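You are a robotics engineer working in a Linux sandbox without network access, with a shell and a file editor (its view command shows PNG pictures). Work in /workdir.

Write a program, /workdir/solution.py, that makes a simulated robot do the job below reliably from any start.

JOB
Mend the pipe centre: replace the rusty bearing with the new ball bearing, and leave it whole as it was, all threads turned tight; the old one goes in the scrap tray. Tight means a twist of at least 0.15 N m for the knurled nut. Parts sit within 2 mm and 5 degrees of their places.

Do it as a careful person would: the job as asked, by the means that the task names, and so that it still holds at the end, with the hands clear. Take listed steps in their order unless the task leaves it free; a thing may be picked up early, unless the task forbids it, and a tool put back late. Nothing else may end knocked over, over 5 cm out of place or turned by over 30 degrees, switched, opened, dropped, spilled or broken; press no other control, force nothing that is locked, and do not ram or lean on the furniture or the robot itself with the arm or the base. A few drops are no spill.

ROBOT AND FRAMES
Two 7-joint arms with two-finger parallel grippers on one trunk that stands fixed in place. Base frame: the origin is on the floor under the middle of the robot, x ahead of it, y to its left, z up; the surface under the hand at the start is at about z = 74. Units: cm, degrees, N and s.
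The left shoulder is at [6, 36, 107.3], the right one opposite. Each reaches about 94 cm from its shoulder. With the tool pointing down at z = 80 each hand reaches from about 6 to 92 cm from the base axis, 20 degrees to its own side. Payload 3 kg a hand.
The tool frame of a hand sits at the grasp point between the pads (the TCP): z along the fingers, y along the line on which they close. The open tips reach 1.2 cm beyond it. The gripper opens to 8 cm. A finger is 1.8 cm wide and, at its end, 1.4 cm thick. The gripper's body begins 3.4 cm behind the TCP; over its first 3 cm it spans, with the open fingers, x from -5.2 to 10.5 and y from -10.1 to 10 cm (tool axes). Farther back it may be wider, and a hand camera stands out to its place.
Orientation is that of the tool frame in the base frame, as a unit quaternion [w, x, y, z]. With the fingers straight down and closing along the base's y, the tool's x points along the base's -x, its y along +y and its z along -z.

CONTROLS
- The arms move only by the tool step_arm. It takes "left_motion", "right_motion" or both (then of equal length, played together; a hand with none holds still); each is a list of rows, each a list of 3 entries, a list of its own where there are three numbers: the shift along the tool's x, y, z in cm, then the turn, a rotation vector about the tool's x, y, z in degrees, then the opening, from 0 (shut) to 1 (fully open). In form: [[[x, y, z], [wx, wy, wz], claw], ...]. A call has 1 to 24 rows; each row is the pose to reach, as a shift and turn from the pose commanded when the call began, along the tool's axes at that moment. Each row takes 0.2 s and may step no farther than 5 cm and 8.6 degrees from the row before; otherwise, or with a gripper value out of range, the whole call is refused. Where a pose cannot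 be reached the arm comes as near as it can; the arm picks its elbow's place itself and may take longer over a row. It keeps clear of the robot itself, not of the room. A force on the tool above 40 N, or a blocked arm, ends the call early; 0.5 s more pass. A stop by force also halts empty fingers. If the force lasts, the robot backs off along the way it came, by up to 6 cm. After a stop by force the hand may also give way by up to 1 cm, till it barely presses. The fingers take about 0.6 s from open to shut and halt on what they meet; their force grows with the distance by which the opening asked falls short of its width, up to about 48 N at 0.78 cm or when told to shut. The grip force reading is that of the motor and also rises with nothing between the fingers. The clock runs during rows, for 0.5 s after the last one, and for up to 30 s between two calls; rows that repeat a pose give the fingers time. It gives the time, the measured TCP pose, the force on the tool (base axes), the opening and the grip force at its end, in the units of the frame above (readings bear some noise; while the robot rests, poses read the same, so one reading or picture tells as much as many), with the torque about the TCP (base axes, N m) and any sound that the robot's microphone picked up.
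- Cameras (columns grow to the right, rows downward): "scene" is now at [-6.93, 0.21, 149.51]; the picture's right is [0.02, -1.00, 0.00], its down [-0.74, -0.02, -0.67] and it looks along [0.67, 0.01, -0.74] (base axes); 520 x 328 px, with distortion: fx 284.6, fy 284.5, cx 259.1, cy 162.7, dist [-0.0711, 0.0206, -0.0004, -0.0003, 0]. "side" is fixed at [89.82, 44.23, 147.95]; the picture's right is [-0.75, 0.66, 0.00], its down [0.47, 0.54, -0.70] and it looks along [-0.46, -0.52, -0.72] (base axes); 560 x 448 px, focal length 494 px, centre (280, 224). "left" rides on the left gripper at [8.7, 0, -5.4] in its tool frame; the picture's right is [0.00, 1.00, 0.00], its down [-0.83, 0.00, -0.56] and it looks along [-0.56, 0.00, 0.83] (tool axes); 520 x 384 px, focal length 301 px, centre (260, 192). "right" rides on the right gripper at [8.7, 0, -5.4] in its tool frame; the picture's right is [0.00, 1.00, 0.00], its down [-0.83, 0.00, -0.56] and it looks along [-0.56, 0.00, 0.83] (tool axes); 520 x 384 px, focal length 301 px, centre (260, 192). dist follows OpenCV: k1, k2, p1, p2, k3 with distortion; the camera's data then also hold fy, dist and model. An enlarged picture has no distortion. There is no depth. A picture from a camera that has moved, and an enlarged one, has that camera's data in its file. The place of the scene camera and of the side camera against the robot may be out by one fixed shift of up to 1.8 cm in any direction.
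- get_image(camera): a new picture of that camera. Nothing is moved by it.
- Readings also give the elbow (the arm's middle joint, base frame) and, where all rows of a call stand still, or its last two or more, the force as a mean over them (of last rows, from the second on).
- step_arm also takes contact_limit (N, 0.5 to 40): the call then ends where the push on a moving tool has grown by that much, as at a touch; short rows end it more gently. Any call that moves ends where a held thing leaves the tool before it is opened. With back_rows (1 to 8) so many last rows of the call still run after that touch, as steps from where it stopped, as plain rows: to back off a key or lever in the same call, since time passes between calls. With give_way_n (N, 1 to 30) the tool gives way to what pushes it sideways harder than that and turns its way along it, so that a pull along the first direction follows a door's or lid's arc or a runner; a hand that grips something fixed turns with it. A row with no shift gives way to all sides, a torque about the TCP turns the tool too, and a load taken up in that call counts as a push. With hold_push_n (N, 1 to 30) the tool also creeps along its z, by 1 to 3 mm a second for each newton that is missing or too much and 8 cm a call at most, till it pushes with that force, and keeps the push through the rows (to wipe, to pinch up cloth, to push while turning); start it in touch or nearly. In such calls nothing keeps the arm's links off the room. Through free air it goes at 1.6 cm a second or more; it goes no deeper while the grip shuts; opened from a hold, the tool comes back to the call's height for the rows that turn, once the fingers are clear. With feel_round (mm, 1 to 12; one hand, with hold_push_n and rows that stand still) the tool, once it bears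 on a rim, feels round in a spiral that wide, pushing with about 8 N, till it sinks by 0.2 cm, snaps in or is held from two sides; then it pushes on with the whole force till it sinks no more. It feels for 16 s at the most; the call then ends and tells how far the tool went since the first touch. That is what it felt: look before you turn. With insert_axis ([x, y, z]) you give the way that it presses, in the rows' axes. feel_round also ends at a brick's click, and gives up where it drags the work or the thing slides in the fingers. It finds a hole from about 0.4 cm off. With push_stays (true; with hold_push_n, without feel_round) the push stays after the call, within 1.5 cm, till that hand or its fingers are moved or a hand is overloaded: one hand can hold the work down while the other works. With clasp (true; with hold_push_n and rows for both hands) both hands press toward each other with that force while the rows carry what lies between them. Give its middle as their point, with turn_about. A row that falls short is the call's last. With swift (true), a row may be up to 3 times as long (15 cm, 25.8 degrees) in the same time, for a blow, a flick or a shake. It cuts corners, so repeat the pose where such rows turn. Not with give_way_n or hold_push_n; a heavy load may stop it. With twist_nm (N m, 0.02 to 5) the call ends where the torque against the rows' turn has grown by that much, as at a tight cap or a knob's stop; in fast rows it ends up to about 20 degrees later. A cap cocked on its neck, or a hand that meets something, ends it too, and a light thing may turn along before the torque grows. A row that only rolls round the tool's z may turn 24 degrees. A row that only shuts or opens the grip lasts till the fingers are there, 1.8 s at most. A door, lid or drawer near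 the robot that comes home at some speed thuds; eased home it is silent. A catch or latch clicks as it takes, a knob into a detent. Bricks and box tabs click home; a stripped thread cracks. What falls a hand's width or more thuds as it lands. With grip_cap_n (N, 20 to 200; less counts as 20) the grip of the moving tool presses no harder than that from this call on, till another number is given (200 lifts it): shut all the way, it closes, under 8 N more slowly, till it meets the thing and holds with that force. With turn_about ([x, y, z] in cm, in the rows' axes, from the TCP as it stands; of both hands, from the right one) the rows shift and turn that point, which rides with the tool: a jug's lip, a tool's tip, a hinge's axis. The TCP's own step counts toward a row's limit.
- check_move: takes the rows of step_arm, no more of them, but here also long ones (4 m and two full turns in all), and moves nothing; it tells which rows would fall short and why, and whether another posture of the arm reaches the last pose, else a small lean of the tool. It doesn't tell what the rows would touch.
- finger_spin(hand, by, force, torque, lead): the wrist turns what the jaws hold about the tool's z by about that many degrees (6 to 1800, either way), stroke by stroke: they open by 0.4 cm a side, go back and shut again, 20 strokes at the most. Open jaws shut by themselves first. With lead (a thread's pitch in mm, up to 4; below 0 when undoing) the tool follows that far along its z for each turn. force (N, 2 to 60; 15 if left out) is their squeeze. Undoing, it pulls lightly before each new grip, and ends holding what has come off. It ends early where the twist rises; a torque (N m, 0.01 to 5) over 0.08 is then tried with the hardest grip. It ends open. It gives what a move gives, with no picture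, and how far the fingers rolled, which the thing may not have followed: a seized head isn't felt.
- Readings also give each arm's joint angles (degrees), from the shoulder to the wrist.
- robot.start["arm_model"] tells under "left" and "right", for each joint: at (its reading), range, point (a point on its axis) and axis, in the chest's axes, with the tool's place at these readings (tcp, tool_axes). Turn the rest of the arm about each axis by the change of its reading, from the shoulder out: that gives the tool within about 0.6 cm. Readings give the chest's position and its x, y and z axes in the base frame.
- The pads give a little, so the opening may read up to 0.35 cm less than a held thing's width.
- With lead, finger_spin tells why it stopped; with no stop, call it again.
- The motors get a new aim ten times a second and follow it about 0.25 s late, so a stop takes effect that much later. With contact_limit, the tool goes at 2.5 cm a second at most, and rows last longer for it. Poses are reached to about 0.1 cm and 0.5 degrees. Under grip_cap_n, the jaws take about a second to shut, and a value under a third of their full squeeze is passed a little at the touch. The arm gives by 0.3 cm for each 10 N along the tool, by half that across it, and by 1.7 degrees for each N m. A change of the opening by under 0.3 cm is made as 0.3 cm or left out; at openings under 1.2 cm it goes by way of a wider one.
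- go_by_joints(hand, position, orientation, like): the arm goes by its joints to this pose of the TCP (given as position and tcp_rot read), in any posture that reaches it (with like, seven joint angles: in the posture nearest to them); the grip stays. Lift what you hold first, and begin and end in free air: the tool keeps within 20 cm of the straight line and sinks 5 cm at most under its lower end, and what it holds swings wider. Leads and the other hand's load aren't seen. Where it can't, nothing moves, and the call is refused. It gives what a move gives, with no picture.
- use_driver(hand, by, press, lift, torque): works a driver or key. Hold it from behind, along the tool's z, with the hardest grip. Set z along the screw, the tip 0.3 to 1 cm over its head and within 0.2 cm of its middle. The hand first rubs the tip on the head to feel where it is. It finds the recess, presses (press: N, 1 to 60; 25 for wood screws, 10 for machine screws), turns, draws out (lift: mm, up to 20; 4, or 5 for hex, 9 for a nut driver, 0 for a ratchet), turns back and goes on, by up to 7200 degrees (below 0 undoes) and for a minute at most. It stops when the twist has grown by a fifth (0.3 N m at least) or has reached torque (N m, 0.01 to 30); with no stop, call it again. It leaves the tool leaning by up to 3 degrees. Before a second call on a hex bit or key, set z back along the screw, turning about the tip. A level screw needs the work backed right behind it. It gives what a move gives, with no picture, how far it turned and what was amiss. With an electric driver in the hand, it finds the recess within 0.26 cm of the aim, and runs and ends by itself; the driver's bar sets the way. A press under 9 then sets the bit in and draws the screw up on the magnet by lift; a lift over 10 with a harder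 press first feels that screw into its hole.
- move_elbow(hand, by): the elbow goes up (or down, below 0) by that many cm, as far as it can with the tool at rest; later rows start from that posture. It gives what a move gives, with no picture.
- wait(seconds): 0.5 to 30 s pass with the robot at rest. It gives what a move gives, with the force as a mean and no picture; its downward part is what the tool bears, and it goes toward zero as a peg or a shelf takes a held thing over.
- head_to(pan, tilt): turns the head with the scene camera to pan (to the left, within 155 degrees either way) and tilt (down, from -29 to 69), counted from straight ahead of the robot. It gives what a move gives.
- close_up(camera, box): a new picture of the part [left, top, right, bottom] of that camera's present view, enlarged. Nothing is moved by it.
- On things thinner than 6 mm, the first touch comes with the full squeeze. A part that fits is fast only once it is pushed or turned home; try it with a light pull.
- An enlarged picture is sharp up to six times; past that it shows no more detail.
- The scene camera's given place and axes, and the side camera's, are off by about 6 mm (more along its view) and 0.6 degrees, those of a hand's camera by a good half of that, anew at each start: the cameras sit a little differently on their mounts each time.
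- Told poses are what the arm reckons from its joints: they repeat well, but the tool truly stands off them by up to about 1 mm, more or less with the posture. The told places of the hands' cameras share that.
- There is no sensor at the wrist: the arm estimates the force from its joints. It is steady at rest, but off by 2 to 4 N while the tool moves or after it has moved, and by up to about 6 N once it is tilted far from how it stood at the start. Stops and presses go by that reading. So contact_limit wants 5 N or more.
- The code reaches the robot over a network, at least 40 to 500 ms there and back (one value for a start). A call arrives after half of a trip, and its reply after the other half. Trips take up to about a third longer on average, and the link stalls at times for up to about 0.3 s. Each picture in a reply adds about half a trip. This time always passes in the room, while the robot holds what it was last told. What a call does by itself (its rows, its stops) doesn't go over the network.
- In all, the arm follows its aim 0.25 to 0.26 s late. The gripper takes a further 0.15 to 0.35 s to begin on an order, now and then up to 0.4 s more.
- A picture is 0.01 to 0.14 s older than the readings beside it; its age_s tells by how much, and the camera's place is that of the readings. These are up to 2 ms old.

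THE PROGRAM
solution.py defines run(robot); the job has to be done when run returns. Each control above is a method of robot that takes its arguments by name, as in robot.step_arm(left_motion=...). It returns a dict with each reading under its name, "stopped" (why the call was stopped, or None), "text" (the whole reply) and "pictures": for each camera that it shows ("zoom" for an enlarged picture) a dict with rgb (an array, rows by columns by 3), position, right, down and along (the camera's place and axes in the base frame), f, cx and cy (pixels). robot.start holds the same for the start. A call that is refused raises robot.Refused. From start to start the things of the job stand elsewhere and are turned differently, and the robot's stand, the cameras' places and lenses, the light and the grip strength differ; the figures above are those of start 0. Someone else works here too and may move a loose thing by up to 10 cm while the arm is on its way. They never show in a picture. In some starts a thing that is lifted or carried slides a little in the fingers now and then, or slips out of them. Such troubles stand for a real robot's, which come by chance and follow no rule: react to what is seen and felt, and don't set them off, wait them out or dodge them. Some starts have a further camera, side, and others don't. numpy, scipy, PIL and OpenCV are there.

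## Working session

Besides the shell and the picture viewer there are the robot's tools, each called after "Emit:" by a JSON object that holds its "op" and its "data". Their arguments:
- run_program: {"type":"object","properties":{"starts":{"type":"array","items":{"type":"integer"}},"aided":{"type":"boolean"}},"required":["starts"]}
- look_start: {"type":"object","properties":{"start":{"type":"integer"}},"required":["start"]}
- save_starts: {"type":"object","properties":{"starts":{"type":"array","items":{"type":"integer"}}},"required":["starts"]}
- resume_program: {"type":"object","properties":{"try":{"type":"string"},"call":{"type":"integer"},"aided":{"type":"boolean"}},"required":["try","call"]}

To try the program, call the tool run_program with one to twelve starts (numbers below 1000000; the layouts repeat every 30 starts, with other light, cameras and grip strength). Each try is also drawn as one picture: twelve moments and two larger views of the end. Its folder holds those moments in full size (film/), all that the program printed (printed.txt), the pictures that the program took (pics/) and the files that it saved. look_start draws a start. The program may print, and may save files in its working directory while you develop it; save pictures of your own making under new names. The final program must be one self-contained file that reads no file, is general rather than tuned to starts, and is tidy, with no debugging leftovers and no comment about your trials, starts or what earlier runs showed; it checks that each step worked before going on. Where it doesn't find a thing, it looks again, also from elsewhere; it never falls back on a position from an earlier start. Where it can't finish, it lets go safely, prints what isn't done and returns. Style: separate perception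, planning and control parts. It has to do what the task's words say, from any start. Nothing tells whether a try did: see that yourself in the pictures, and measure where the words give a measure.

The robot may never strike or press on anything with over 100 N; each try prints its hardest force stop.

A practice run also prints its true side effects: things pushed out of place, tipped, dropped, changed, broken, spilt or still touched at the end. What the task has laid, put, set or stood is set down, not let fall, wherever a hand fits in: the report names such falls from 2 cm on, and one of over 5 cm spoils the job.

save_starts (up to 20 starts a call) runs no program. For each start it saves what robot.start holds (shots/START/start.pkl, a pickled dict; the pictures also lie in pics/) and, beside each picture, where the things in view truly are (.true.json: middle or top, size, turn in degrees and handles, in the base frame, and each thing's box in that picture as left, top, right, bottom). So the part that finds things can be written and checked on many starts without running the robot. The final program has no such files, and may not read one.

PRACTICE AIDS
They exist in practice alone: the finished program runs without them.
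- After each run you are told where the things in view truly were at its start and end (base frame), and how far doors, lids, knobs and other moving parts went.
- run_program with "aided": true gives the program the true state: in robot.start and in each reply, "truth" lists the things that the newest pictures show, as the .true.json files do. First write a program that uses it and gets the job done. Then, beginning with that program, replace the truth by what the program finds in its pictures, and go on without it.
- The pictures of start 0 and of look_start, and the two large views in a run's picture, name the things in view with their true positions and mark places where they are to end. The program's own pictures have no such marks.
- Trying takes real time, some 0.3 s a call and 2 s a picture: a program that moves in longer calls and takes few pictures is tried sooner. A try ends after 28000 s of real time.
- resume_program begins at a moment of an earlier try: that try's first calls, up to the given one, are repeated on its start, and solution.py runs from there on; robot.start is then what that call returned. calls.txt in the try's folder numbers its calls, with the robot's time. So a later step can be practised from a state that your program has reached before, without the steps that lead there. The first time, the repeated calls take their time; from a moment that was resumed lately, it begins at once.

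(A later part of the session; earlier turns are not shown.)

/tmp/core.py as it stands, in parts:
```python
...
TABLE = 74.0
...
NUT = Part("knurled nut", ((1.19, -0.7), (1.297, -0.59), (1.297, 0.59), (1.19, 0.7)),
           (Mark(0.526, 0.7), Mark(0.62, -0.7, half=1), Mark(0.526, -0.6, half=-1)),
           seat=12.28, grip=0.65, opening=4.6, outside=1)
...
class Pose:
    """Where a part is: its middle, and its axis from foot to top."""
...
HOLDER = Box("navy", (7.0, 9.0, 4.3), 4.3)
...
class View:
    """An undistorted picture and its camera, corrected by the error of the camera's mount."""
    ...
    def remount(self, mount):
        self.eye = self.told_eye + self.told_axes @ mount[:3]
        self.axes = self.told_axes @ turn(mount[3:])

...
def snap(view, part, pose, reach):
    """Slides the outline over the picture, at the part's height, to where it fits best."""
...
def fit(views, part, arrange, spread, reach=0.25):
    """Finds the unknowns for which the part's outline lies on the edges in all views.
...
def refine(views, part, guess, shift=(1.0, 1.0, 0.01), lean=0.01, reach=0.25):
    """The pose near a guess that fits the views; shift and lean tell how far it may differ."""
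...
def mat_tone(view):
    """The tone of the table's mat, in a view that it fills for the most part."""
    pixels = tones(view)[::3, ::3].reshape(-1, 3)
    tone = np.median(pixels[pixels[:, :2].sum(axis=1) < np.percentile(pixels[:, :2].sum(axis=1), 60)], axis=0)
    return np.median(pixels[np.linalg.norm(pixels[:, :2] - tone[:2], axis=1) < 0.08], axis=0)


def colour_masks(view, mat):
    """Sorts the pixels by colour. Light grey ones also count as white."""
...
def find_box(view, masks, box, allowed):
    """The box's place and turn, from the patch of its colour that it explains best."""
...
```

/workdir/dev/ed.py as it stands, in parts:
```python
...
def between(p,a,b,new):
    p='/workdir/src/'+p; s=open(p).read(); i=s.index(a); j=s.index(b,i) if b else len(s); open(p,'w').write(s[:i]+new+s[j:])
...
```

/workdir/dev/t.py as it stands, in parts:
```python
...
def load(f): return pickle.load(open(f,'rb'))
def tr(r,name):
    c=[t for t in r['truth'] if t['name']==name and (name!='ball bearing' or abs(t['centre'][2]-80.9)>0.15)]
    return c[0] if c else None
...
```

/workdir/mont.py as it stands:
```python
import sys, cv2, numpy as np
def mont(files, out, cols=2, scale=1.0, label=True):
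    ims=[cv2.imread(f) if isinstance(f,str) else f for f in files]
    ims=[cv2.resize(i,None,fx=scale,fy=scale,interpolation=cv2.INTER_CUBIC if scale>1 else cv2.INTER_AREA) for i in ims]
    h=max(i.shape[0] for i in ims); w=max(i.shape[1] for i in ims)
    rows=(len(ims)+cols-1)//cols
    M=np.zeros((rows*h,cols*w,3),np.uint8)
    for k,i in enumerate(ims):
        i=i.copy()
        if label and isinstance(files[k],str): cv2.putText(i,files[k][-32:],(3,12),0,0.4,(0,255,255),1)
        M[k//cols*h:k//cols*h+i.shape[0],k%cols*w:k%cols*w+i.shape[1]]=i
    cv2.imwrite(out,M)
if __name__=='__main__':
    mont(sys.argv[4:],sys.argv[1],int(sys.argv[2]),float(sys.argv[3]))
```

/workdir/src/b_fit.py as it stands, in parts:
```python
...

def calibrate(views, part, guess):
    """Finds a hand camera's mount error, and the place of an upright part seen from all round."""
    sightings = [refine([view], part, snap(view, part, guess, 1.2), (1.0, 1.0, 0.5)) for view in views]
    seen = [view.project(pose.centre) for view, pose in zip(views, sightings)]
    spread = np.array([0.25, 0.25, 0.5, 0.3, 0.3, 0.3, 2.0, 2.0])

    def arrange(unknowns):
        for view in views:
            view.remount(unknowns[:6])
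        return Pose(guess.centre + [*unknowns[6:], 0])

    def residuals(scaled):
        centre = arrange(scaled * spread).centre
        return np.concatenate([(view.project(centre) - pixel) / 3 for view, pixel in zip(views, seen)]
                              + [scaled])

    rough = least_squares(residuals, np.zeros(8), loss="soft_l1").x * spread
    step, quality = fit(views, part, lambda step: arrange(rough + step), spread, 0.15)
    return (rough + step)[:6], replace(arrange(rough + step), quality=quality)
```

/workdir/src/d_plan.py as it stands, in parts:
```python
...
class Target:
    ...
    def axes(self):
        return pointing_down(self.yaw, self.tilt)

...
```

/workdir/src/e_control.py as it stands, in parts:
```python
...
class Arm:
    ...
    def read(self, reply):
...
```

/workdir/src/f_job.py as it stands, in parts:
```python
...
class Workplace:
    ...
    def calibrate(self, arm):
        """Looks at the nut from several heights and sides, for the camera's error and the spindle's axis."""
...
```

```bash
cd /workdir; cat src/f_job.py
```

```text
# ---------------------------------------------------------------------------
# Control: looking about
# ---------------------------------------------------------------------------

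class Workplace:
    """The arms and cameras, and what they have found out about the bench."""

    def __init__(self, robot):
        self.robot = robot
        self.arms = {side: Arm(robot, side) for side in SHOULDERS}
        self.scene = self.bench = self.fitter = None

    def use(self, side):
        """An arm, once the other one is out of its way."""
        for other in self.arms.values():
            if other.side != side:
                other.park()
        return self.arms.get(side)

    def arm_for(self, place, sides=()):
        """An arm that reaches a place: one of these if possible, else the nearer one."""
        return self.use(min(SHOULDERS, key=lambda side: (
            not (side in sides and in_reach(side, place)), np.linalg.norm(place[:2] - SHOULDERS[side]))))

    def overview(self, place=(58.0, 0.0), half=33.0):
        """The head's view of the bench round a place, with both arms out of the way."""
        self.use(None)
        view = self.scene.close(np.array([*place[:2], TABLE]), half)
        return view, self.scene.colours(view)

    def map_bench(self, view, masks):
        """The table, the leaflet and the holder as the head sees them, or None."""
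        table = ground_outline(view, patches(opened(masks["mat"], 3))[0])
        outlines = [ground_outline(view, pixels) for pixels in patches(opened(masks["white"], 3))]
        leaflet = next((o for o in outlines if o[:, 0].min() > 50 and abs(o[:, 1].mean()) < 40), None)
        if leaflet is None:
            return None
        bench = Bench(table, leaflet, None)
        holder = find_box(view, masks, HOLDER, lambda p: bench.open_ground(p) and depth_in(table, p) > 8)
        return holder and Bench(table, leaflet, holder)

    def note_boxes(self, view, masks):
        """Notes where the tray and the carton stand, if the view shows them."""
        for box in (TRAY, CARTON):
            found = find_box(view, masks, box, self.bench.open_ground)
            if found and np.mean(view.shows(view.project(found.corners()))) > 0.7:
                self.bench.boxes[box.colour] = found

    def survey(self):
        """Finds the things of the job, and calibrates the cameras on the pipe centre's nut."""
        for pan, tilt in ((0, 48), (-12, 42), (12, 54)):
            self.robot.head_to(pan=pan, tilt=tilt)
            self.scene = Camera(self.robot, "scene", self.robot.get_image(camera="scene")["pictures"]["scene"])
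            view, masks = self.overview()
            self.bench = self.map_bench(view, masks)
            if self.bench:
                break
        else:
            raise Failure("the pipe centre is not to be seen")
        rough = self.bench.spindle
        self.fitter = "right" if in_reach("right", rough) else "left"
        for side in sorted(SHOULDERS, key=lambda side: side == self.fitter):
            self.calibrate(self.use(side))
        holder = self.bench.boxes[HOLDER.colour]
        self.scene.mount[:3] = np.array([*(holder.centre - rough), 0]) @ view.told_axes
        view.remount(self.scene.mount)
        self.bench.table += holder.centre - rough
        self.bench.leaflet += holder.centre - rough
        self.note_boxes(view, masks)
        self.bench.poses = {part: self.bench.seat(part) for part in (NUT, CONE, OLD)}
        if CARTON.colour in self.bench.boxes:
            self.bench.poses[NEW] = resting(NEW, self.bench.boxes[CARTON.colour].centre, TABLE + CARTON.floor)

    def calibrate(self, arm):
        """Looks at the nut from several heights and sides, for the camera's error and the spindle's axis."""
        bench = self.bench
        arm.set_opening(8.0)
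        for offset in ((0, 0), (-4, 4), (-4, -4)):
            arm.travel(toward(arm.side, bench.spindle + offset, LOOKOUT), pointing_down())
            view = arm.camera.wide()
            holder = find_box(view, arm.camera.colours(view), HOLDER,
                              lambda place: np.linalg.norm(place[:2] - bench.spindle) < 8)
            if holder is None:
                continue
            bench.boxes[HOLDER.colour] = holder
            nut = bench.seat(NUT)
            views = [arm.camera.close(nut.centre, 4.0)]
            for target in plan_calibration(bench, arm.side):
                arm.glide(target.position, target.axes)
                views.append(arm.camera.close(nut.centre, 2.8))
            mount, nut = calibrate(views, NUT, nut)
            if nut.quality > 0.4:
                arm.camera.mount = mount
                bench.boxes[HOLDER.colour] = replace(holder, centre=nut.centre[:2])
                return
        raise Failure(f"the {arm.side} hand's camera does not find the nut on the pipe centre")

    def glance(self, arm):
        """A wide view from where a hand is."""
        view = arm.camera.wide()
        masks = arm.camera.colours(view)
        self.note_boxes(view, masks)
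        return view, masks

    def look_at(self, arm, part, guess, reach):
        """The part's pose as a hand sees it within reach of a guess, or None. It is noted either way."""
        bench = self.bench
        view = arm.camera.close(guess.centre, part.radius + part.half + reach + 0.6)
        mask = arm.camera.colours(view)[part.colour]
        floors = bench.floors(guess.centre, reach + 1) or {TABLE}
        if bench.on_spindle(guess):
            askew = [replace(pose, axis=leaning(15, heading))
                     for pose in bench.along_spindle(part)[::2] for heading in range(0, 360, 90)]
            pose = recognise(view, mask, part, [[guess], bench.along_spindle(part), askew], 0.3, bench.possible)
            if pose and part is NUT and min(pose.lean, 180 - pose.lean) < 8:
                pose = either_way(part, Pose(pose.centre), lambda way: refine(
                    [view], part, way, (0.3, 0.3, 0.3), 0.3, 0.15), doubt=0.09)
        else:
            pose = recognise(view, mask, part, loose_guesses(view, part, guess, floors), reach, bench.possible)
            pose = pose and settled(view, part, pose, floors)
        bench.poses.pop(part, None)
        if pose:
            bench.poses[part] = pose
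        return pose

    def inspect(self, arm, part, guess):
        """Takes a hand over a guess, and looks at the part from there."""
        target = arm.first_reachable(plan_looks(self.bench, part, guess))
        arm.travel(target.position, target.axes)
        return self.look_at(arm, part, guess, 3.0)

    def look_at_load(self, arm):
        """Measures how the held part sits in the fingers."""
        part, pose = arm.load, arm.load_pose()
        view = arm.camera.close(pose.centre, part.radius + part.half + 0.8)
        slid = [replace(pose, centre=pose.centre - drop * UP) for drop in (0.0, 0.3, 0.6)]
        swung = [replace(guess, axis=turn(angle * arm.axes[:, 1]) @ guess.axis)
                 for guess in slid for angle in (-30, -15, 15, 30)]
        for guesses, lean in ((slid, 1.5), (slid + swung, 8.0)):
            fits = [either_way(part, guess, lambda way: refine([view], part, way, (0.15, 0.15, 0.3), lean, 0.2))
                    for guess in guesses]
            seen = max(fits, key=lambda fitted: fitted.quality)
            if seen.quality > 0.55:
                break
        if seen.quality < 0.4:
            raise Trouble(f"the {part.name} does not sit in the fingers as it should")
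        arm.held = Pose((seen.centre - arm.position) @ arm.axes, seen.axis @ arm.axes)

    def outlooks(self, place):
        """Wide views, one after another: of a place, of the whole bench, and of all round the holder."""
        spindle = self.bench.spindle
        for camera, station, half in (("hand", place[:2] - (8, 0), 0), ("head", place, 17), ("head", spindle, 36),
                                      ("hand", spindle + (4, 0), 0), ("hand", spindle + (-2, 18), 0),
                                      ("hand", spindle + (-2, -18), 0), ("hand", spindle + (-26, 0), 0)):
            if camera == "head":
                view, masks = self.overview(station, half)
                self.note_boxes(view, masks)
                yield view, masks
            else:
                arm = self.arm_for(station, [self.fitter])
                arm.rise(SKY + 8)
                arm.travel(toward(arm.side, station, LOOKOUT), pointing_down())
                yield self.glance(arm)

    def search(self, part, place):
        """Looks for a part that is not where it was thought to be, beginning at a place."""
        bench = self.bench
        if np.linalg.norm(place[:2] - bench.spindle) < 6:
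            if self.inspect(self.use(self.fitter), part, bench.seat(part)):
                return
        tried = []
        for view, masks in self.outlooks(place):
            fresh = [guess for guess in spot(view, masks[part.colour], part, bench) if guess.quality > 0.45
                     and sum(np.linalg.norm(guess.centre[:2] - old) < 1.5 for old in tried) < 2]
            for guess in fresh[:3]:
                tried.append(guess.centre[:2])
                with suppress(Trouble):
                    if self.inspect(self.arm_for(guess.centre, [self.fitter]), part, guess):
                        return
        if not self.inspect(self.use(self.fitter), part, bench.seat(part)):
            raise Failure(f"the {part.name} is nowhere to be seen")


# ---------------------------------------------------------------------------
# Control: the job
# ---------------------------------------------------------------------------

ATTEMPTS = 16
TIGHT = 0.25             # N m: well over the twist that the job asks for


class Job(Workplace):
    """Takes the pipe centre apart and puts it together again."""

    def take(self, arm, part):
        """Picks a part up. It is looked at once more from close by, in case it has been moved."""
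        pose, target = self.aim_at(arm, part)
        above = target.raised_to(min(arm.position[2], arm.travel_height(target.axes)))
        arm.travel(above.position, target.axes)
        arm.descend(target.position, target.axes, 0.0)
        if arm.position[2] > target.position[2] + 0.3:
            raise Trouble(f"the fingers do not get down to the {part.name}")
        between = np.array([1, 0, 1])
        held = Pose((pose.centre - arm.position) @ arm.axes * between, unit(pose.axis @ arm.axes * between))
        if part is NUT and self.bench.on_spindle(pose):
            arm.spin(-(360 * max(NUT_FREE - pose.centre[2], 0) / PITCH + 540), 35)
        arm.set_opening(0.0)
        if not arm.grips(part):
            raise Trouble(f"the fingers missed the {part.name}")
        arm.load, arm.held = part, held
        del self.bench.poses[part]
        if arm.glide(arm.position + 1.5 * UP, pace=0.3, touch=18):
            arm.set_opening(target.opening)
            raise Trouble(f"the {part.name} does not come free")
        arm.rise(arm.travel_height(arm.axes))

    def aim_at(self, arm, part):
        """Brings the open hand near a part. Gives the part's pose, and the tool's for gripping it."""
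        pose = self.inspect(arm, part, self.bench.poses[part])
        for _ in range(4):
            if pose is None:
                raise Trouble(f"the {part.name} is not where it was")
            target = arm.first_reachable(plan_grasps(self.bench, part, pose))
            arm.set_opening(target.opening)
            if self.bench.on_spindle(pose) or target.tilt < -20:
                return pose, target
            arm.travel(target.position + 4.5 * UP, target.axes)
            before, pose = pose, self.look_at(arm, part, pose, 1.5)
            if pose and np.linalg.norm(pose.centre - before.centre) < 0.5 and pose.axis @ before.axis > 0.99:
                floor = pose.centre[2] - part.depth(pose.axis)
                moved = replace(target, position=target.position + pose.centre - before.centre)
                return pose, moved.clear_of(floor)
        raise Trouble(f"the {part.name} does not stay in one place")

    def lower(self, arm, aim, slack, on_spindle=False):
        """Lowers the held part till it rests. aim() gives the tool's pose for that as the part now sits."""
        for attempt in range(4):
            position, axes = aim()
            arm.travel(np.array([*position[:2], arm.position[2]]), axes)
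            if on_spindle:
                arm.glide(np.array([*position[:2], arm.position[2]]), axes)
            touched = arm.descend(position, axes, 0.35, pace=0.25 if on_spindle else 0.5)
            self.look_at_load(arm)
            if arm.position[2] - aim()[0][2] < (slack if touched else 0.15):
                return
            if on_spindle and attempt in (1, 2):
                arm.feel_round()
        raise Trouble(f"the {arm.load.name} does not go down to its place")

    def release(self, arm):
        """Lets go of the part, and gives its pose as it is then seen from above."""
        part, pose = arm.load, arm.load_pose()
        arm.set_opening(part.opening)
        self.bench.poses[part] = pose
        if pose.lean > 10 or arm.axes[2, 2] > -0.98:
            return self.inspect(arm, part, pose)
        arm.rise(SKY + FINGER_TIP if self.bench.on_spindle(pose) else arm.position[2] + 5)
        return self.look_at(arm, part, pose, 1.5)

    def set_down(self, arm, place):
        """Sets the held part down at a place on the table or in the tray."""
        part, floor = arm.load, self.bench.floor(place)
        self.look_at_load(arm)
        chosen = arm.first_reachable(plan_set_downs(self.bench, part, arm.held, place))
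        arm.over(chosen.position, chosen.axes)

        def aim():
            return resting_target(part, arm.held, place, floor, chosen.yaw, chosen.tilt).position, chosen.axes

        self.lower(arm, aim, 0.6)
        pose = self.release(arm)
        if pose is None:
            raise Trouble(f"the {part.name} is not where it was set down")
        return pose

    def bare_spot(self, arm, sides):
        """Carries the held part over a place that these arms reach and that is seen to be bare."""
        taken = []
        for _ in range(4):
            spots = [place for place in self.bench.free_spots(arm.load, sides)
                     if all(np.linalg.norm(place - other) > 8 for other in taken)]
            if not spots:
                break
            arm.over(spots[0], pointing_down())
            view, masks = self.glance(arm)
            patch = silhouette(view, block((-4, 4), (-4, 4), (0, 0)) + [*spots[0], TABLE]) > 0
            if masks["mat"][patch].mean() > 0.95:
                return spots[0]
            taken.append(spots[0])
        raise Trouble("there is no free place on the table")

    def set_aside(self, arm, sides=()):
        self.set_down(arm, self.bare_spot(arm, {arm.side, *(sides or [self.fitter])}))

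    def scrap(self, arm):
        """Sets the old bearing down in the middle of the tray."""
        for _ in range(4):
            place = self.tray().centre
            arm.over(place, pointing_down())
            del self.bench.boxes[TRAY.colour]
            self.glance(arm)
            if TRAY.colour not in self.bench.boxes:
                arm.rise(LOOKOUT)
                self.glance(arm)
            elif np.linalg.norm(self.tray().centre - place) < 1.5:
                break
        pose = self.set_down(arm, self.tray().centre)
        arm.rise(SKY + FINGER_TIP)
        self.glance(arm)
        if not self.bench.in_tray(pose):
            raise Trouble("the old bearing does not lie in the tray")

    def tray(self):
        if TRAY.colour not in self.bench.boxes:
            for _ in self.outlooks(self.bench.spindle):
                if TRAY.colour in self.bench.boxes:
                    break
            else:
                raise Failure("the scrap tray is nowhere to be seen")
        return self.bench.boxes[TRAY.colour]

    def mount(self, arm):
        """Puts the held part on the spindle; the nut is then screwed down."""
        bench, part = self.bench, arm.load
        arm.over(bench.spindle, pointing_down())
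        self.look_at_load(arm)
        if not arm.holds_upright():
            raise Trouble(f"the {part.name} is not upright in the fingers")
        self.lower(arm, lambda: plan_mounting(bench, part, arm.held), 0.2, on_spindle=True)
        if part is NUT:
            arm.load = None
            self.screw_down(arm)
            arm.rise(SKY + FINGER_TIP)
            pose = self.look_at(arm, part, bench.seat(part), 0.3)
        else:
            pose = self.release(arm)
        if pose is None or pose.lean > 4 or np.linalg.norm(pose.centre - bench.seat(part).centre) > 0.18:
            raise Trouble(f"the {part.name} does not sit in its place")

    def screw_down(self, arm):
        """Runs the nut down its thread, and turns it till it is felt to be tight."""
        seat = self.bench.seat(NUT).centre[2]
        height = NUT_FREE
        for _ in range(6):
            arm.spin(360 * max(height - seat, 0) / PITCH + 180, 20)
            arm.set_opening(NUT.opening)
            pose = self.look_at(arm, NUT, self.bench.seat(NUT), 0.3)
            if pose is None or pose.lean > 10 or pose.centre[2] > max(height - 0.1, seat + 0.15):
                raise Trouble("the nut does not run down its thread")
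            height = pose.centre[2]
            arm.glide(np.array([*self.bench.spindle, height + NUT.grip]), pointing_down())
            if height < seat + 0.15 and arm.twist() > TIGHT:
                return
        raise Trouble("the nut does not come tight")

    def let_go(self, arm):
        """Frees a hand after trouble. What it still holds is lowered till it touches, on a free spot if it can."""
        if arm.load:
            part = arm.load
            try:
                self.bare_spot(arm, [arm.side])
            except Trouble:
                pass
            for _ in range(3):
                if arm.load and arm.glide(np.array([*arm.position[:2], TABLE + 1.0]), pace=0.5, touch=12):
                    break
            self.bench.poses.pop(part, None)
        arm.set_opening(max(arm.width + 1.0, 5.0) if arm.width < 7 else 8.0)
        arm.rise(SKY + FINGER_TIP)

    def bring(self, part, sides, finish=None):
        """Has one of these arms pick a part up and finish with it, and tries again after trouble.

        A part that is not upright, or that only the other arm reaches, is first stood on a free spot.
        With nothing to finish, the part is left on such a spot.
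        """
        place, trouble = self.bench.spindle, None
        for _ in range(ATTEMPTS):
            arm = None
            try:
                if part not in self.bench.poses:
                    self.search(part, place)
                if finish is None and self.bench.waits_well(part, self.fitter):
                    return
                place = self.bench.poses[part].centre
                arm = self.arm_for(place, sides())
                self.take(arm, part)
                if finish and arm.side in sides() and (part is OLD or arm.holds_upright()):
                    return finish(arm)
                self.set_aside(arm, sides())
            except Trouble as error:
                trouble = error
                print(f"Trying again: {trouble}.")
                if arm:
                    self.recover(arm)
                    place = arm.position
        raise Failure(trouble or f"the {part.name} cannot be stood upright")

    def recover(self, arm):
        for _ in range(2):
            try:
                return self.let_go(arm)
            except Trouble:
                continue

    def check_scrap(self):
        """Makes sure that the old bearing still lies in the tray."""
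        view, masks = self.overview()
        self.note_boxes(view, masks)
        if not any(self.bench.in_tray(pose) for pose in spot(view, masks[OLD.colour], OLD, self.bench)[:1]):
            self.bring(OLD, self.tray_sides, self.scrap)

    def tray_sides(self):
        place = self.tray().centre
        return ([side for side in SHOULDERS if in_reach(side, place)]
                or [min(SHOULDERS, key=lambda side: np.linalg.norm(place - SHOULDERS[side]))])

    def steps(self):
        def fitter():
            return [self.fitter]

        return [("find the pipe centre", self.survey),
                ("take the nut off", lambda: self.bring(NUT, fitter)),
                ("take the cone head off", lambda: self.bring(CONE, fitter)),
                ("put the rusty bearing in the scrap tray", lambda: self.bring(OLD, self.tray_sides, self.scrap)),
                ("fit the new bearing", lambda: self.bring(NEW, fitter, self.mount)),
                ("put the cone head back", lambda: self.bring(CONE, fitter, self.mount)),
                ("screw the nut on tight", lambda: self.bring(NUT, fitter, self.mount)),
                ("check the scrap tray", self.check_scrap),
                ("take the hands clear", lambda: self.use(None))]


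def run(robot):
    job = Job(robot)
    steps = job.steps()
    for index, (_, step) in enumerate(steps):
        try:
            step()
        except (Trouble, Failure, robot.Refused) as error:
            for arm in job.arms.values():
                job.recover(arm)
            print(f"Stopped: {error}. Not done: {'; '.join(name for name, _ in steps[index:])}.")
            return
    print("The pipe centre is mended and its nut is tight; the rusty bearing lies in the scrap tray.")
```

```bash
cd /workdir; cat dev/wrap.py; cat dev/probe.py; cat dev/ed.py; cat dev/lg.sh; cat dev/crop.py; cat dev/show.py; cat dev/t.py; ls runs; nproc; df -h . | tail -1
```

```text
# ===== practice wrapper =====
import time as _time, pickle as _pickle, traceback as _tb
np.set_printoptions(precision=2, suppress=True, linewidth=200)
_J={}; _LOG=[]; _T0=_time.time(); _N=[0]; _TRUTH={}; _CLK=[0]; _PIC=[0]
def _log(*a):
    _LOG.append(f"{_CLK[0]:6.1f} #{_N[0]:3d} p{_PIC[0]:02d} "+' '.join(str(x) for x in a))
class _Robot:
    def __init__(s,r): s._r=r; s.start=r.start; s.Refused=r.Refused
    def __getattr__(s,n):
        def f(**kw):
            _N[0]+=1
            if _N[0]>1300 or _time.time()-_T0>1200: raise RuntimeError('practice budget')
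            r=getattr(s._r,n)(**kw); _CLK[0]=r.get('clock',_CLK[0])
            for sd in ('left','right'):
                if sd+'_joint angles' in r: _J[sd]=[round(v) for v in r[sd+'_joint angles']]
            for t in r.get('truth',[]):
                if 'centre' in t and not(t['name']=='ball bearing' and abs(t['centre'][2]-80.9)<0.15): _TRUTH[t['name']]=t
            if n=='close_up':
                _PIC[0]+=1; _pickle.dump(dict(full=r['pictures']['zoom'],truth=r.get('truth',[]),side=kw['camera']),open(f'p{_PIC[0]:03d}.pkl','wb'))
            if r.get('stopped') or n=='finger_spin':
                sd='left' if 'left_motion' in kw or kw.get('hand')=='left' else 'right'
                _log('  stop',n,(r['stopped'] or '')[:60],r.get(sd+'_position'),r.get(sd+'_wrist_force'),r.get(sd+'_gripper_width'),r.get('fingers rolled',''))
            if n=='check_move' and 'fall short' in r['text']: _log('  short',r['text'][:110])
            return r
        return f
def _true(part):
    t=_TRUTH.get('ball bearing' if part is NEW else part.name)
    return '' if t is None else f"true {t['centre']} {t['tilt']}"
def _fmt(p): return 'None' if p is None else f"{p.centre} lean {p.lean:.1f} q {p.quality:.2f}"
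def _hook(cls,name,after):
    old=getattr(cls,name)
    def new(s,*a,**k):
        try: r=old(s,*a,**k)
        except (Trouble,Failure) as e: _log(name,'!!',e); raise
        after(s,r,*a); return r
    setattr(cls,name,new)
_hook(Workplace,'look_at',lambda s,r,arm,part,g,reach:_log('look',arm.side[0],part.name,_fmt(r),_true(part),'' if r else f'guess {g.centre}'))
_hook(Workplace,'look_at_load',lambda s,r,arm:_log('load',arm.load.name,arm.held.centre,_fmt(arm.load_pose()),_true(arm.load)))
_hook(Workplace,'calibrate',lambda s,r,arm:_log('cal',arm.side,arm.camera.mount,s.bench.spindle))
_hook(Workplace,'survey',lambda s,r:_log('survey',{k:(b.centre,round(b.yaw)) for k,b in s.bench.boxes.items()},'leaflet',round(-depth_in(s.bench.leaflet,s.bench.spindle),1)))
_hook(Workplace,'search',lambda s,r,part,pl:_log('search done',part.name))
_hook(Arm,'twist',lambda s,r:_log('twist',round(r,2)))
_hook(Arm,'first_reachable',lambda s,r,t:(r.yaw or r.tilt) and _log('  target',r.position,round(r.yaw),r.tilt,r.opening))
_hook(Arm,'feel_round',lambda s,r:_log('feel',s.position))
_hook(Job,'take',lambda s,r,arm,part:_log('took',part.name,arm.width,_J.get(arm.side)))
_hook(Job,'lower',lambda s,r,arm,*a:None)
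_run=run
def run(robot):
    try: _run(_Robot(robot))
    finally:
        open('log.txt','w').write('\n'.join(_LOG)+'\n'); print('calls',_N[0],'pics',_PIC[0],'real',round(_time.time()-_T0),[l[17:] for l in _LOG if 'twist' in l])

def _run(robot):
    job=Job(robot); job.survey(); arm=job.use('right'); b=job.bench
    arm.set_opening(5.0)
    for tilt in (20,25,30,35,-45,-55,-65,-75):
        ax=pointing_down(0 if tilt>0 else 180,tilt)
        p=np.array([42.,-10,82]); arm.glide(p+[0,0,6],ax); arm.glide(p,ax)
        t=arm.glide(np.array([42.,-10,75.0]),ax,pace=0.15,touch=8)
        print('tilt',tilt,t,arm.position[2]-TABLE,'model',-(hand_shape(5.0)@ax.T)[:,2].min())
        arm.glide(p+[0,0,6],ax)
    arm.glide(p+[0,0,12],pointing_down())
    # turn the new bearing over
    pose=job.inspect(arm,NEW,b.poses[NEW])
    job.take(arm,NEW); job.set_aside(arm)
    for k in range(2):
        pose=b.poses[NEW]
        if k==0: t=Target(pose.centre+0.3*UP,0,20,5.6).clear_of(TABLE)
        else: t=Target(pose.centre+0.3*UP,0,20,5.6).clear_of(TABLE)
        arm.set_opening(5.6); arm.travel(t.position+4.5*UP,t.axes); job.look_at(arm,NEW,pose,1.5); arm.descend(t.position,t.axes,0)
        held=Pose((pose.centre-arm.position)@arm.axes*[1,0,1],unit(pose.axis@arm.axes*[1,0,1]))
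        arm.set_opening(0); arm.load,arm.held=NEW,held; del b.poses[NEW]; arm.rise(82); job.look_at_load(arm)
        g=resting_target(NEW,arm.held,pose.centre,TABLE,0,-60); arm.glide(g.position+5*UP,g.axes)
        job.lower(arm,lambda:(resting_target(NEW,arm.held,pose.centre,TABLE,0,-60).position,g.axes),0.6)
        print(job.release(arm))
        robot.wait(seconds=10); print(job.inspect(arm,NEW,b.poses[NEW]))
    job.take(arm,NEW); job.look_at_load(arm); job.set_aside(arm)
def sub(p,a,b):
    p='/workdir/src/'+p; s=open(p).read(); assert s.count(a)==1,(p,a,s.count(a)); open(p,'w').write(s.replace(a,b))
def between(p,a,b,new):
    p='/workdir/src/'+p; s=open(p).read(); i=s.index(a); j=s.index(b,i) if b else len(s); open(p,'w').write(s[:i]+new+s[j:])
A,B,C,D,E,F='a_head.py','b_fit.py','c_scene.py','d_plan.py','e_control.py','f_job.py'
#!/bin/bash
# usage: lg.sh rundir [from_s] [to_s]
awk -v a=${2:-0} -v b=${3:-99999} '$1>=a && $1<=b' /workdir/runs/$1/log.txt | sed -e 's/stop step_arm stopped in row/stop row/; s/: the force on the tool chan[ged ]*/ F /; s/ q 0.00//; s/stop finger_spin/spin/; s/it has come off its thread and is still held/OFF/; s/it turns too hard, or the strokes slip, at about/HARD/; s/  */ /g; s/knurled //; s/ head//; s/ bearing//' | cut -c1-${W:-150}
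import sys,pickle,cv2,numpy as np,os
sys.path.insert(0,'/workdir')
from mont import mont
cols,half,g=int(sys.argv[1]),int(sys.argv[2]),float(sys.argv[3])
ims=[]
for f in sys.argv[4:]:
    run,n=f.split(':')
    r=pickle.load(open(f'/workdir/runs/{run}/p{int(n):03d}.pkl','rb')); im=r['full']['rgb'][...,::-1]
    h,w=im.shape[:2]; im=im[max(0,h//2-half):h//2+half,max(0,w//2-half):w//2+half]
    im=cv2.resize((255*(im/255.)**g).astype(np.uint8),(380,380),interpolation=cv2.INTER_CUBIC)
    cv2.putText(im,f,(3,16),0,0.6,(0,255,255),1); ims.append(im)
mont(ims,'/tmp/m.png',cols,1)
import sys,pickle,cv2,numpy as np,os
sys.path.insert(0,'/workdir')
from mont import mont
key,cols,sc=sys.argv[1],int(sys.argv[2]),float(sys.argv[3])
ims=[]
for f in sys.argv[4:]:
    r=pickle.load(open(f,'rb')); im=r.get(key,r['full'])['rgb'][...,::-1].copy()
    cv2.putText(im,os.path.basename(os.path.dirname(f))[4:]+' '+os.path.basename(f)[:-4],(3,16),0,0.6,(0,255,255),1); ims.append(im)
mont(ims,'/tmp/m.png',cols,sc)
import sys,glob,pickle,time,os
import numpy as np
np.set_printoptions(precision=2,suppress=True,linewidth=170)
exec(''.join(open(f).read() for f in sorted(glob.glob('/workdir/src/[a-d]_*.py'))))
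sys.path.insert(0,'/workdir')
from mont import mont
DIRS=sorted(glob.glob('/workdir/runs/01[12]_start*'))
def load(f): return pickle.load(open(f,'rb'))
def tr(r,name):
    c=[t for t in r['truth'] if t['name']==name and (name!='ball bearing' or abs(t['centre'][2]-80.9)>0.15)]
    return c[0] if c else None
def draw(view,part,pose,txt=''):
    im=np.clip(view.rgb[...,::-1]**0.8*3.3,0,255).astype(np.uint8).copy()
    p,n,e,c=match(view,part,pose,2.0)
    px=view.project(placed(p,pose))
    for a,b,k,nn in zip(px,e,c,n):
        ok=k and abs((a-b)@nn)<1.3
        cv2.circle(im,(int(a[0]*16),int(a[1]*16)),20,(0,255,0) if ok else (0,0,255),-1,cv2.LINE_AA,4)
    cv2.putText(im,txt,(3,16),0,0.55,(0,255,255),1)
    return im
001_start0
003_start0
004_start0
005_start0
006_start0
007_start0
008_start0
009_start0
010_start0
011_start1
011_start13
011_start2
012_start10
012_start11
012_start12
012_start14
012_start3
012_start31
012_start4
012_start5
012_start6
012_start7
012_start8
012_start9
013_start0
014_start0
015_start0
016_start0
017_start1
017_start13
017_start2
017_start4
017_start6
017_start9
018_start10
018_start11
018_start12
018_start13
018_start14
018_start3
018_start31
018_start34
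018_start5
018_start6
018_start7
018_start8
019_start0
019_start13
2
/dev/vda        252G  3.9G   78G   5% /
```

```bash
cd /workdir; dev/lg.sh 018_start12 | head -20; rm -f /tmp/m.png; python3 dev/show.py full 4 0.6 $(for n in 002 003 004 006 009 010 011 012 013 014 015 016; do echo /workdir/runs/018_start12/p$n.pkl; done)
```

```text
 29.1 # 20 p08 cal left [ 0.05 -0.26 0.96 0.34 0.24 0.29] [61.98 -9.84]
 99.2 # 65 p29 calibrate !! the right hand's camera does not find the nut on the pipe centre
 99.2 # 65 p29 survey !! the right hand's camera does not find the nut on the pipe centre
```

View /tmp/m.png

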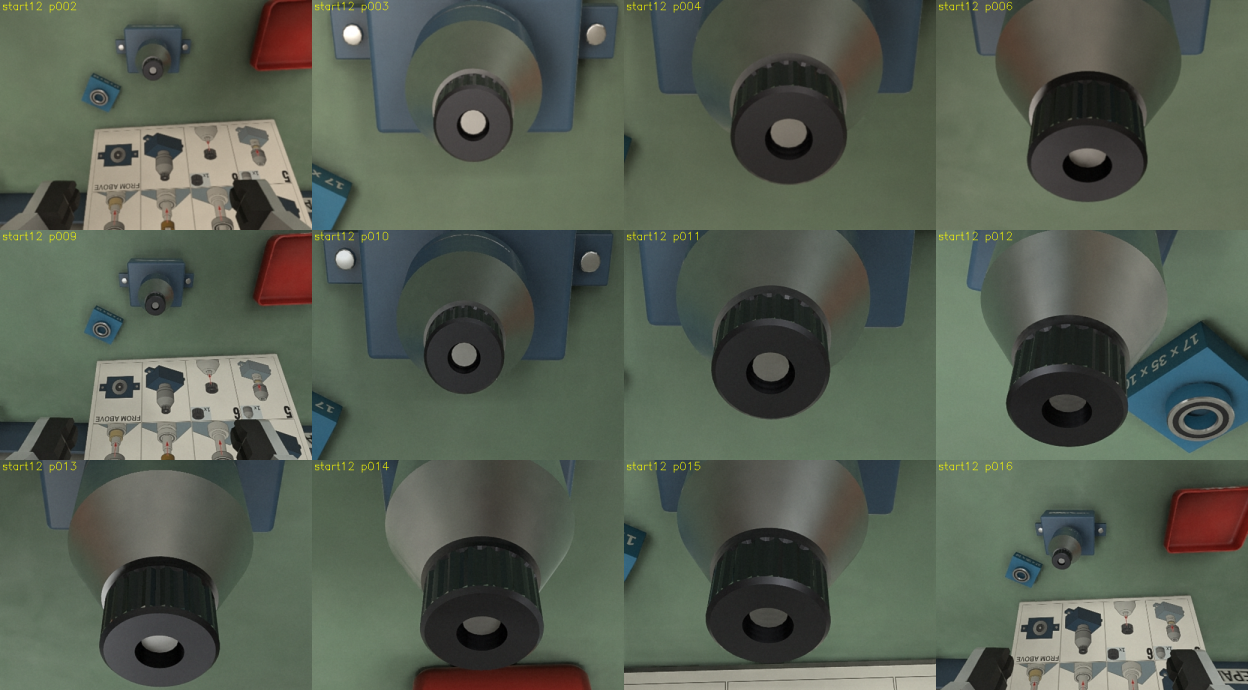

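```bash
cd /workdir; cat > dev/t12.py <<'E'
exec(open('/workdir/dev/t.py').read())
for name,ns in (('L',range(3,9)),('R',range(10,16)),('R2',range(17,23)),('R3',range(24,30))):
    rs=[load(f'/workdir/runs/018_start12/p{n:03d}.pkl') for n in ns]
    t=tr(rs[0],'knurled nut'); print(name,t['centre'])
    w=load(f'/workdir/runs/018_start12/p{ns[0]-1:03d}.pkl'); v=View({**w['full'],'rgb':w['full']['rgb'][:272]})
    h=find_box(v,colour_masks(v,mat_tone(v)),HOLDER,lambda p:np.linalg.norm(p[:2]-t['centre'][:2])<8); print(' holder',h.centre)
    guess=Pose(np.array([*h.centre,TABLE+NUT.seat]))
    views=[View(r['full']) for r in rs]
    for v in views:
        s=snap(v,NUT,guess,1.2); r=refine([v],NUT,s,(1,1,.5)); s2=snap(v,NUT,guess,2.5)
        print('  ',s.centre,round(s.quality,2),r.centre,round(r.quality,2),s2.centre,round(s2.quality,2))
    m,p=calibrate(views,NUT,guess); print(' ->',m,p.centre,p.quality)
E
python3 dev/t12.py
```

```text
L [62.0, -10.0, 86.3]
 holder [ 62.12 -10.11]
   [ 62.2  -10.03  86.28] 0.51 [ 61.78 -10.01  87.28] 0.93 [ 62.2  -10.03  86.28] 0.51
   [62.4  -9.95 86.28] 0.45 [61.72 -9.96 87.31] 0.84 [62.4  -9.95 86.28] 0.45
   [62.25 -8.97 86.28] 0.46 [62.04 -9.94 87.16] 0.55 [62.25 -8.97 86.28] 0.46
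   [61.79 -9.79 86.28] 0.31 [61.82 -9.8  86.37] 0.26 [61.79 -9.79 86.28] 0.31
   [61.88 -9.89 86.28] 0.41 [61.92 -9.78 86.61] 0.3 [61.88 -9.89 86.28] 0.41
   [62.79 -9.95 86.28] 0.36 [61.68 -9.93 87.3 ] 0.75 [62.79 -9.95 86.28] 0.36
 -> [ 0.05 -0.26  0.96  0.34  0.24  0.29] [61.98 -9.84 86.28] 0.724025974025974
R [62.0, -10.0, 86.3]
 holder [62.37 -9.85]
   [62.62 -9.93 86.28] 0.41 [61.98 -9.95 87.57] 0.92 [62.62 -9.93 86.28] 0.41
   [ 62.74 -10.09  86.28] 0.41 [ 61.94 -10.03  87.57] 0.83 [ 62.74 -10.09  86.28] 0.41
   [ 62.06 -10.64  86.28] 0.39 [ 62.02 -10.29  86.69] 0.28 [ 62.06 -10.64  86.28] 0.39
   [61.33 -9.94 86.28] 0.3 [61.7  -9.96 86.7 ] 0.31 [61.33 -9.94 86.28] 0.3
   [62.04 -9.28 86.28] 0.34 [62.08 -9.81 86.83] 0.28 [62.04 -9.28 86.28] 0.34
   [ 63.52 -10.02  86.28] 0.36 [ 62.93 -10.07  86.79] 0.3 [ 63.52 -10.02  86.28] 0.36
 -> [ 0.08 -0.35  0.44  0.55 -0.15 -0.16] [62.02 -9.98 86.28] 0.28175895765472314
R2 [62.0, -10.0, 86.3]
 holder [ 62.43 -10.03]
   [ 62.7  -10.21  86.28] 0.58 [61.96 -9.96 87.53] 0.89 [ 62.7  -10.21  86.28] 0.58
   [ 62.89 -10.11  86.28] 0.35 [ 61.95 -10.04  87.59] 0.81 [ 62.89 -10.11  86.28] 0.35
   [ 62.28 -11.5   86.28] 0.33 [ 62.05 -10.55  87.07] 0.35 [ 62.28 -11.5   86.28] 0.33
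   [61.15 -9.95 86.28] 0.29 [61.71 -9.96 86.72] 0.29 [61.15 -9.95 86.28] 0.29
   [62.1  -9.35 86.28] 0.34 [62.08 -9.69 86.71] 0.29 [62.1  -9.35 86.28] 0.34
   [62.54 -9.95 86.28] 0.32 [ 62.11 -10.05  86.81] 0.26 [62.54 -9.95 86.28] 0.32
 -> [ 0.04 -0.32  0.43  0.67  0.14  0.23] [62.   -9.99 86.28] 0.3095623987034036
R3 [62.0, -10.0, 86.3]
 holder [62.47 -9.73]
   [62.74 -9.71 86.28] 0.55 [62.04 -9.95 87.6 ] 0.85 [62.74 -9.71 86.28] 0.55
   [ 62.74 -10.14  86.28] 0.38 [ 61.92 -10.05  87.55] 0.82 [ 62.74 -10.14  86.28] 0.38
   [ 62.03 -10.67  86.28] 0.44 [ 62.   -10.28  86.71] 0.26 [ 62.03 -10.67  86.28] 0.44
   [61.19 -9.91 86.28] 0.26 [61.83 -9.95 86.82] 0.34 [60.43 -9.92 86.28] 0.28
   [61.9  -9.39 86.28] 0.32 [61.95 -9.3  86.16] 0.34 [61.9  -9.39 86.28] 0.32
   [ 62.58 -10.05  86.28] 0.31 [ 62.14 -10.05  86.78] 0.22 [ 62.58 -10.05  86.28] 0.31
 -> [ 0.22 -0.2   0.35  1.21 -0.78 -0.09] [ 62.   -10.01  86.28] 0.31442463533225284
```

```bash
cd /workdir; grep -h ' cal ' runs/01[789]_*/log.txt | sed 's/.*cal //' | cut -c1-60 | paste - - 
```

```text
left [-0.11  0.24  0.34 -0.12  0.22  0.1 ] [61.92  0.03]	right [-0.13 -0.23 -0.44 -0.01 -0.11  0.17] [62.01 -0.01]
right [-0.1   0.03 -0.03  0.28 -0.08  0.03] [71.94 -4.97]	left [ 0.24  0.23 -0.46  0.59  0.14  0.09] [56.91  4.98]
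right [ 0.34  0.05 -0.65 -0.06  0.02 -0.07] [56.98  5.04]	left [-0.    0.18  0.1   0.07 -0.34 -0.04] [56.95 -5.12]
right [ 0.09 -0.07 -0.13 -0.24  0.22  0.13] [56.91 -5.  ]	left [-0.13 -0.19 -0.7  -0.43 -0.14 -0.24] [61.83  5.01]
right [ 0.06  0.03  0.22 -0.22  0.08  0.09] [61.89  5.12]	left [-0.05 -0.26  0.11 -0.13  0.13  0.05] [56.97 -4.98]
right [-0.07 -0.05  0.82 -0.04  0.09  0.13] [57.04 -5.06]	left [ 0.15 -0.04  0.27 -0.27  0.01 -0.12] [57.09 -0.01]
right [-0.01  0.05  0.24  0.14  0.43  0.19] [57.05 -0.07]	left [-0.13  0.07  0.76 -0.16 -0.01  0.33] [62.12 -4.98]
right [ 0.16  0.02  0.11 -0.1   0.18  0.15] [62.   -5.04]	left [ 0.05 -0.26  0.96  0.34  0.24  0.29] [61.98 -9.84]
left [-0.02 -0.13  0.65  0.3  -0.06  0.3 ] [71.93 -5.1 ]	right [-0.12  0.02 -0.02  0.23  0.04  0.12] [71.95 -4.96]
left [-0.04 -0.36 -0.15  0.34 -0.   -0.21] [57.13 -9.99]	right [-0.04 -0.27 -0.09 -0.02 -0.26 -0.02] [ 57.03 -10.08]
left [ 0.03 -0.3   0.15  0.41  0.13 -0.12] [56.85  4.84]	right [-0.2   0.32  0.44 -0.12 -0.12 -0.08] [56.98  4.96]
left [ 0.04 -0.16  0.44 -0.1  -0.2  -0.  ] [62.04 -0.05]	right [ 0.   -0.15 -0.48 -0.2   0.19  0.16] [62.   -0.09]
left [-0.34 -0.04 -0.23 -0.26  0.34 -0.19] [56.92 -5.14]	right [ 0.02 -0.19 -0.2  -0.2  -0.11 -0.06] [56.96 -5.11]
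left [-0.06 -0.37  0.42  0.38  0.31  0.34] [57.09 -9.84]	right [ 0.28  0.15  0.28  0.2  -0.03 -0.1 ] [57.01 -9.99]
left [-0.13 -0.21 -0.71 -0.44 -0.12 -0.27] [61.81  5.01]	right [ 0.06  0.01  0.19 -0.23  0.03  0.  ] [61.88  5.13]
left [-0.26  0.18  0.36 -0.06 -0.07 -0.39] [61.96 -0.1 ]	right [ 0.07 -0.04 -0.02  0.22  0.05 -0.09] [61.97 -0.03]
left [-0.13 -0.06 -0.57  0.25 -0.17 -0.1 ] [57.07  4.96]	right [ 0.4  -0.18  0.47 -0.42  0.18  0.02] [56.96  4.95]
left [-0.31  0.03  0.33 -0.2  -0.26 -0.08] [56.9  -5.04]	right [0.14 0.21 0.56 0.13 0.07 0.01] [56.97 -4.96]
left [-0.05 -0.15  0.67  0.27  0.02  0.02] [71.91 -5.11]	right [-0.11 -0.   -0.02  0.18 -0.03  0.07] [71.94 -4.96]
```

```bash
cd /workdir; cat > /tmp/e.py <<'E'
exec(open('/workdir/dev/ed.py').read())
between(B,'def calibrate(views','    step, quality = fit(views','''def sighting(view, part, guess):
    """Where an upright part seems to be in a view whose camera may be well off, in the camera's axes."""
    guesses = [replace(guess, centre=guess.centre + step * view.axes[:, 2]) for step in np.arange(-1.8, 2, 0.6)]
    snapped = sorted((snap(view, part, pose, 1.3) for pose in guesses), key=lambda pose: -pose.quality)
    seen = max((refine([view], part, pose, (1.0, 1.0, 0.5)) for pose in snapped[:3]), key=lambda p: p.quality)
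    return (seen.centre - view.eye) @ view.axes


def calibrate(views, part, guess):
    """Finds a hand camera's mount error, and the place of an upright part seen from all round."""
    seen = [sighting(view, part, guess) for view in views]
    spread = np.array([0.25, 0.25, 0.6, 0.3, 0.3, 0.3, 2.0, 2.0])

    def arrange(unknowns):
        for view in views:
            view.remount(unknowns[:6])
        return Pose(guess.centre + [*unknowns[6:], 0])

    def residuals(scaled):
        centre = arrange(scaled * spread).centre
        local = [(centre - view.eye) @ view.axes for view in views]
        return np.concatenate([(a - b * [a[2] / b[2], a[2] / b[2], 1]) / (0.04, 0.04, 0.15)
                               for a, b in zip(local, seen)] + [scaled])

    rough = least_squares(residuals, np.zeros(8), loss="soft_l1").x * spread
''')
E
python3 /tmp/e.py; cat > dev/t12.py <<'E'
exec(open('/workdir/dev/t.py').read())
rng=np.random.default_rng(0)
def one(run,ns,extra=None):
    rs=[load(f'/workdir/runs/{run}/p{n:03d}.pkl') for n in ns]
    t=tr(rs[0],'knurled nut')
    guess=Pose(np.array([*(t['centre'][:2]+rng.normal(0,.35,2)),TABLE+NUT.seat]))
    views=[]
    for r in rs:
        p=dict(r['full'])
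        if extra is not None:
            ax=np.column_stack([p[k] for k in('right','down','along')]); p['position']=np.array(p['position'])-ax@extra
        views.append(View(p))
    t0=time.time(); m,p=calibrate(views,NUT,guess); print(run,ns[0],m-np.r_[extra if extra is not None else np.zeros(3),0,0,0],p.centre[:2]-t['centre'][:2],round(p.quality,2),round(time.time()-t0,1))
for ns in (range(3,9),range(10,16),range(17,23),range(24,30)): one('018_start12',ns)
for s in (6,13,7,8,10,11,14,31,34,5,3):
    for ns in (range(3,9),range(10,16)):
        try: one(f'018_start{s}',ns); one(f'018_start{s}',ns,np.array([rng.normal(0,.2),rng.normal(0,.2),rng.choice([-1,1])]))
        except Exception as e: print(s,ns,repr(e))
E
python3 dev/t12.py
```

```text
018_start12 3 [ 0.05 -0.25  0.96  0.36  0.24  0.28] [-0.02  0.16] 0.73 1.5
018_start12 10 [ 0.17 -0.55  1.11  0.33 -0.44 -0.19] [0.04 0.02] 0.68 1.5
018_start12 17 [ 0.16 -0.59  1.1   0.17 -0.42 -0.29] [0.03 0.01] 0.67 1.5
018_start12 24 [ 0.17 -0.44  1.12  0.7  -0.44 -0.08] [0.03 0.01] 0.74 1.5
018_start6 3 [-0.14 -0.22 -0.71 -0.46 -0.11 -0.29] [-0.18  0.01] 0.75 1.5
018_start6 3 [-0.13 -0.21 -0.71 -0.45 -0.14 -0.25] [-0.19  0.01] 0.75 1.5
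018_start6 10 [ 0.06  0.01  0.19 -0.23  0.03 -0.  ] [-0.12  0.13] 0.75 1.5
018_start6 10 [ 0.06  0.01  0.19 -0.23  0.02  0.01] [-0.12  0.13] 0.75 1.5
018_start13 3 [-0.02 -0.12  0.66  0.31 -0.05  0.29] [-0.07 -0.1 ] 0.68 1.4
018_start13 3 [-0.02 -0.13  0.65  0.31 -0.05  0.28] [-0.07 -0.1 ] 0.68 1.5
018_start13 10 [-0.12  0.03 -0.01  0.24  0.04  0.12] [-0.05  0.04] 0.72 1.4
018_start13 10 [-0.12  0.03 -0.01  0.24  0.03  0.13] [-0.05  0.04] 0.72 1.5
018_start7 3 [-0.26  0.18  0.36 -0.06 -0.07 -0.39] [-0.04 -0.1 ] 0.61 1.5
018_start7 3 [-0.26  0.19  0.36 -0.06 -0.08 -0.38] [-0.04 -0.1 ] 0.61 1.3
018_start7 10 [ 0.07 -0.04 -0.02  0.23  0.05 -0.09] [-0.03 -0.03] 0.57 1.3
018_start7 10 [ 0.07 -0.04 -0.02  0.23  0.06 -0.11] [-0.03 -0.03] 0.57 1.3
018_start8 3 [-0.13 -0.06 -0.57  0.25 -0.17 -0.09] [ 0.07 -0.04] 0.77 1.3
018_start8 3 [-0.13 -0.06 -0.57  0.25 -0.14 -0.14] [ 0.08 -0.04] 0.77 1.3
018_start8 10 [ 0.4  -0.19  0.46 -0.43  0.18  0.02] [-0.04 -0.05] 0.69 1.2
018_start8 10 [ 0.4  -0.19  0.46 -0.43  0.18  0.02] [-0.04 -0.05] 0.69 1.1
018_start10 3 [ 0.15 -0.05  0.26 -0.27  0.   -0.11] [ 0.09 -0.01] 0.73 1.1
018_start10 3 [ 0.14 -0.04  0.26 -0.27  0.02 -0.13] [ 0.09 -0.01] 0.73 1.1
018_start10 10 [-0.01  0.05  0.24  0.14  0.44  0.18] [ 0.05 -0.07] 0.73 1.1
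018_start10 10 [0.   0.05 0.24 0.14 0.39 0.26] [ 0.05 -0.07] 0.73 1.0
018_start11 3 [-0.13  0.07  0.76 -0.16 -0.01  0.33] [0.12 0.02] 0.79 1.0
018_start11 3 [-0.13  0.07  0.76 -0.16 -0.02  0.34] [0.12 0.02] 0.79 1.0
018_start11 10 [ 0.16  0.02  0.11 -0.1   0.19  0.14] [ 0.   -0.04] 0.71 1.1
018_start11 10 [ 0.16  0.02  0.11 -0.1   0.18  0.15] [ 0.   -0.04] 0.71 1.1
018_start14 3 [-0.05 -0.36 -0.15  0.34  0.   -0.21] [0.13 0.01] 0.66 1.0
018_start14 3 [-0.04 -0.36 -0.15  0.34 -0.02 -0.18] [0.13 0.01] 0.66 1.0
018_start14 10 [-0.04 -0.27 -0.1  -0.03 -0.27 -0.01] [ 0.03 -0.08] 0.7 1.1
018_start14 10 [-0.05 -0.27 -0.1  -0.03 -0.24 -0.05] [ 0.03 -0.08] 0.7 1.0
018_start31 3 [ 0.04 -0.16  0.44 -0.1  -0.2  -0.  ] [ 0.04 -0.05] 0.68 1.0
018_start31 3 [ 0.03 -0.16  0.44 -0.09 -0.18 -0.03] [ 0.04 -0.05] 0.68 1.0
018_start31 10 [ 0.   -0.16 -0.49 -0.21  0.18  0.16] [-0.   -0.09] 0.7 1.1
018_start31 10 [ 0.01 -0.16 -0.49 -0.21  0.15  0.21] [-0.   -0.09] 0.7 1.1
018_start34 3 [-0.34 -0.04 -0.23 -0.26  0.35 -0.2 ] [-0.08 -0.14] 0.8 1.0
018_start34 3 [-0.34 -0.04 -0.23 -0.26  0.35 -0.2 ] [-0.08 -0.14] 0.8 1.0
018_start34 10 [ 0.02 -0.19 -0.2  -0.21 -0.12 -0.06] [-0.04 -0.11] 0.76 1.0
018_start34 10 [ 0.02 -0.19 -0.2  -0.21 -0.1  -0.09] [-0.04 -0.12] 0.76 1.0
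018_start5 3 [-0.06 -0.37  0.42  0.38  0.31  0.33] [0.09 0.16] 0.75 1.0
018_start5 3 [-0.06 -0.37  0.42  0.38  0.32  0.32] [0.09 0.16] 0.75 1.0
018_start5 10 [ 0.28  0.15  0.28  0.21 -0.03 -0.1 ] [0.01 0.01] 0.75 1.1
018_start5 10 [ 0.28  0.15  0.28  0.21 -0.03 -0.1 ] [0.01 0.01] 0.75 1.1
018_start3 3 [ 0.03 -0.29  0.16  0.43  0.14 -0.13] [-0.15 -0.16] 0.66 1.1
018_start3 3 [ 0.03 -0.29  0.16  0.43  0.15 -0.14] [-0.15 -0.16] 0.66 1.1
018_start3 10 [-0.2   0.32  0.44 -0.12 -0.12 -0.08] [-0.02 -0.04] 0.78 1.1
018_start3 10 [-0.2   0.32  0.44 -0.12 -0.12 -0.08] [-0.02 -0.04] 0.78 1.1
```

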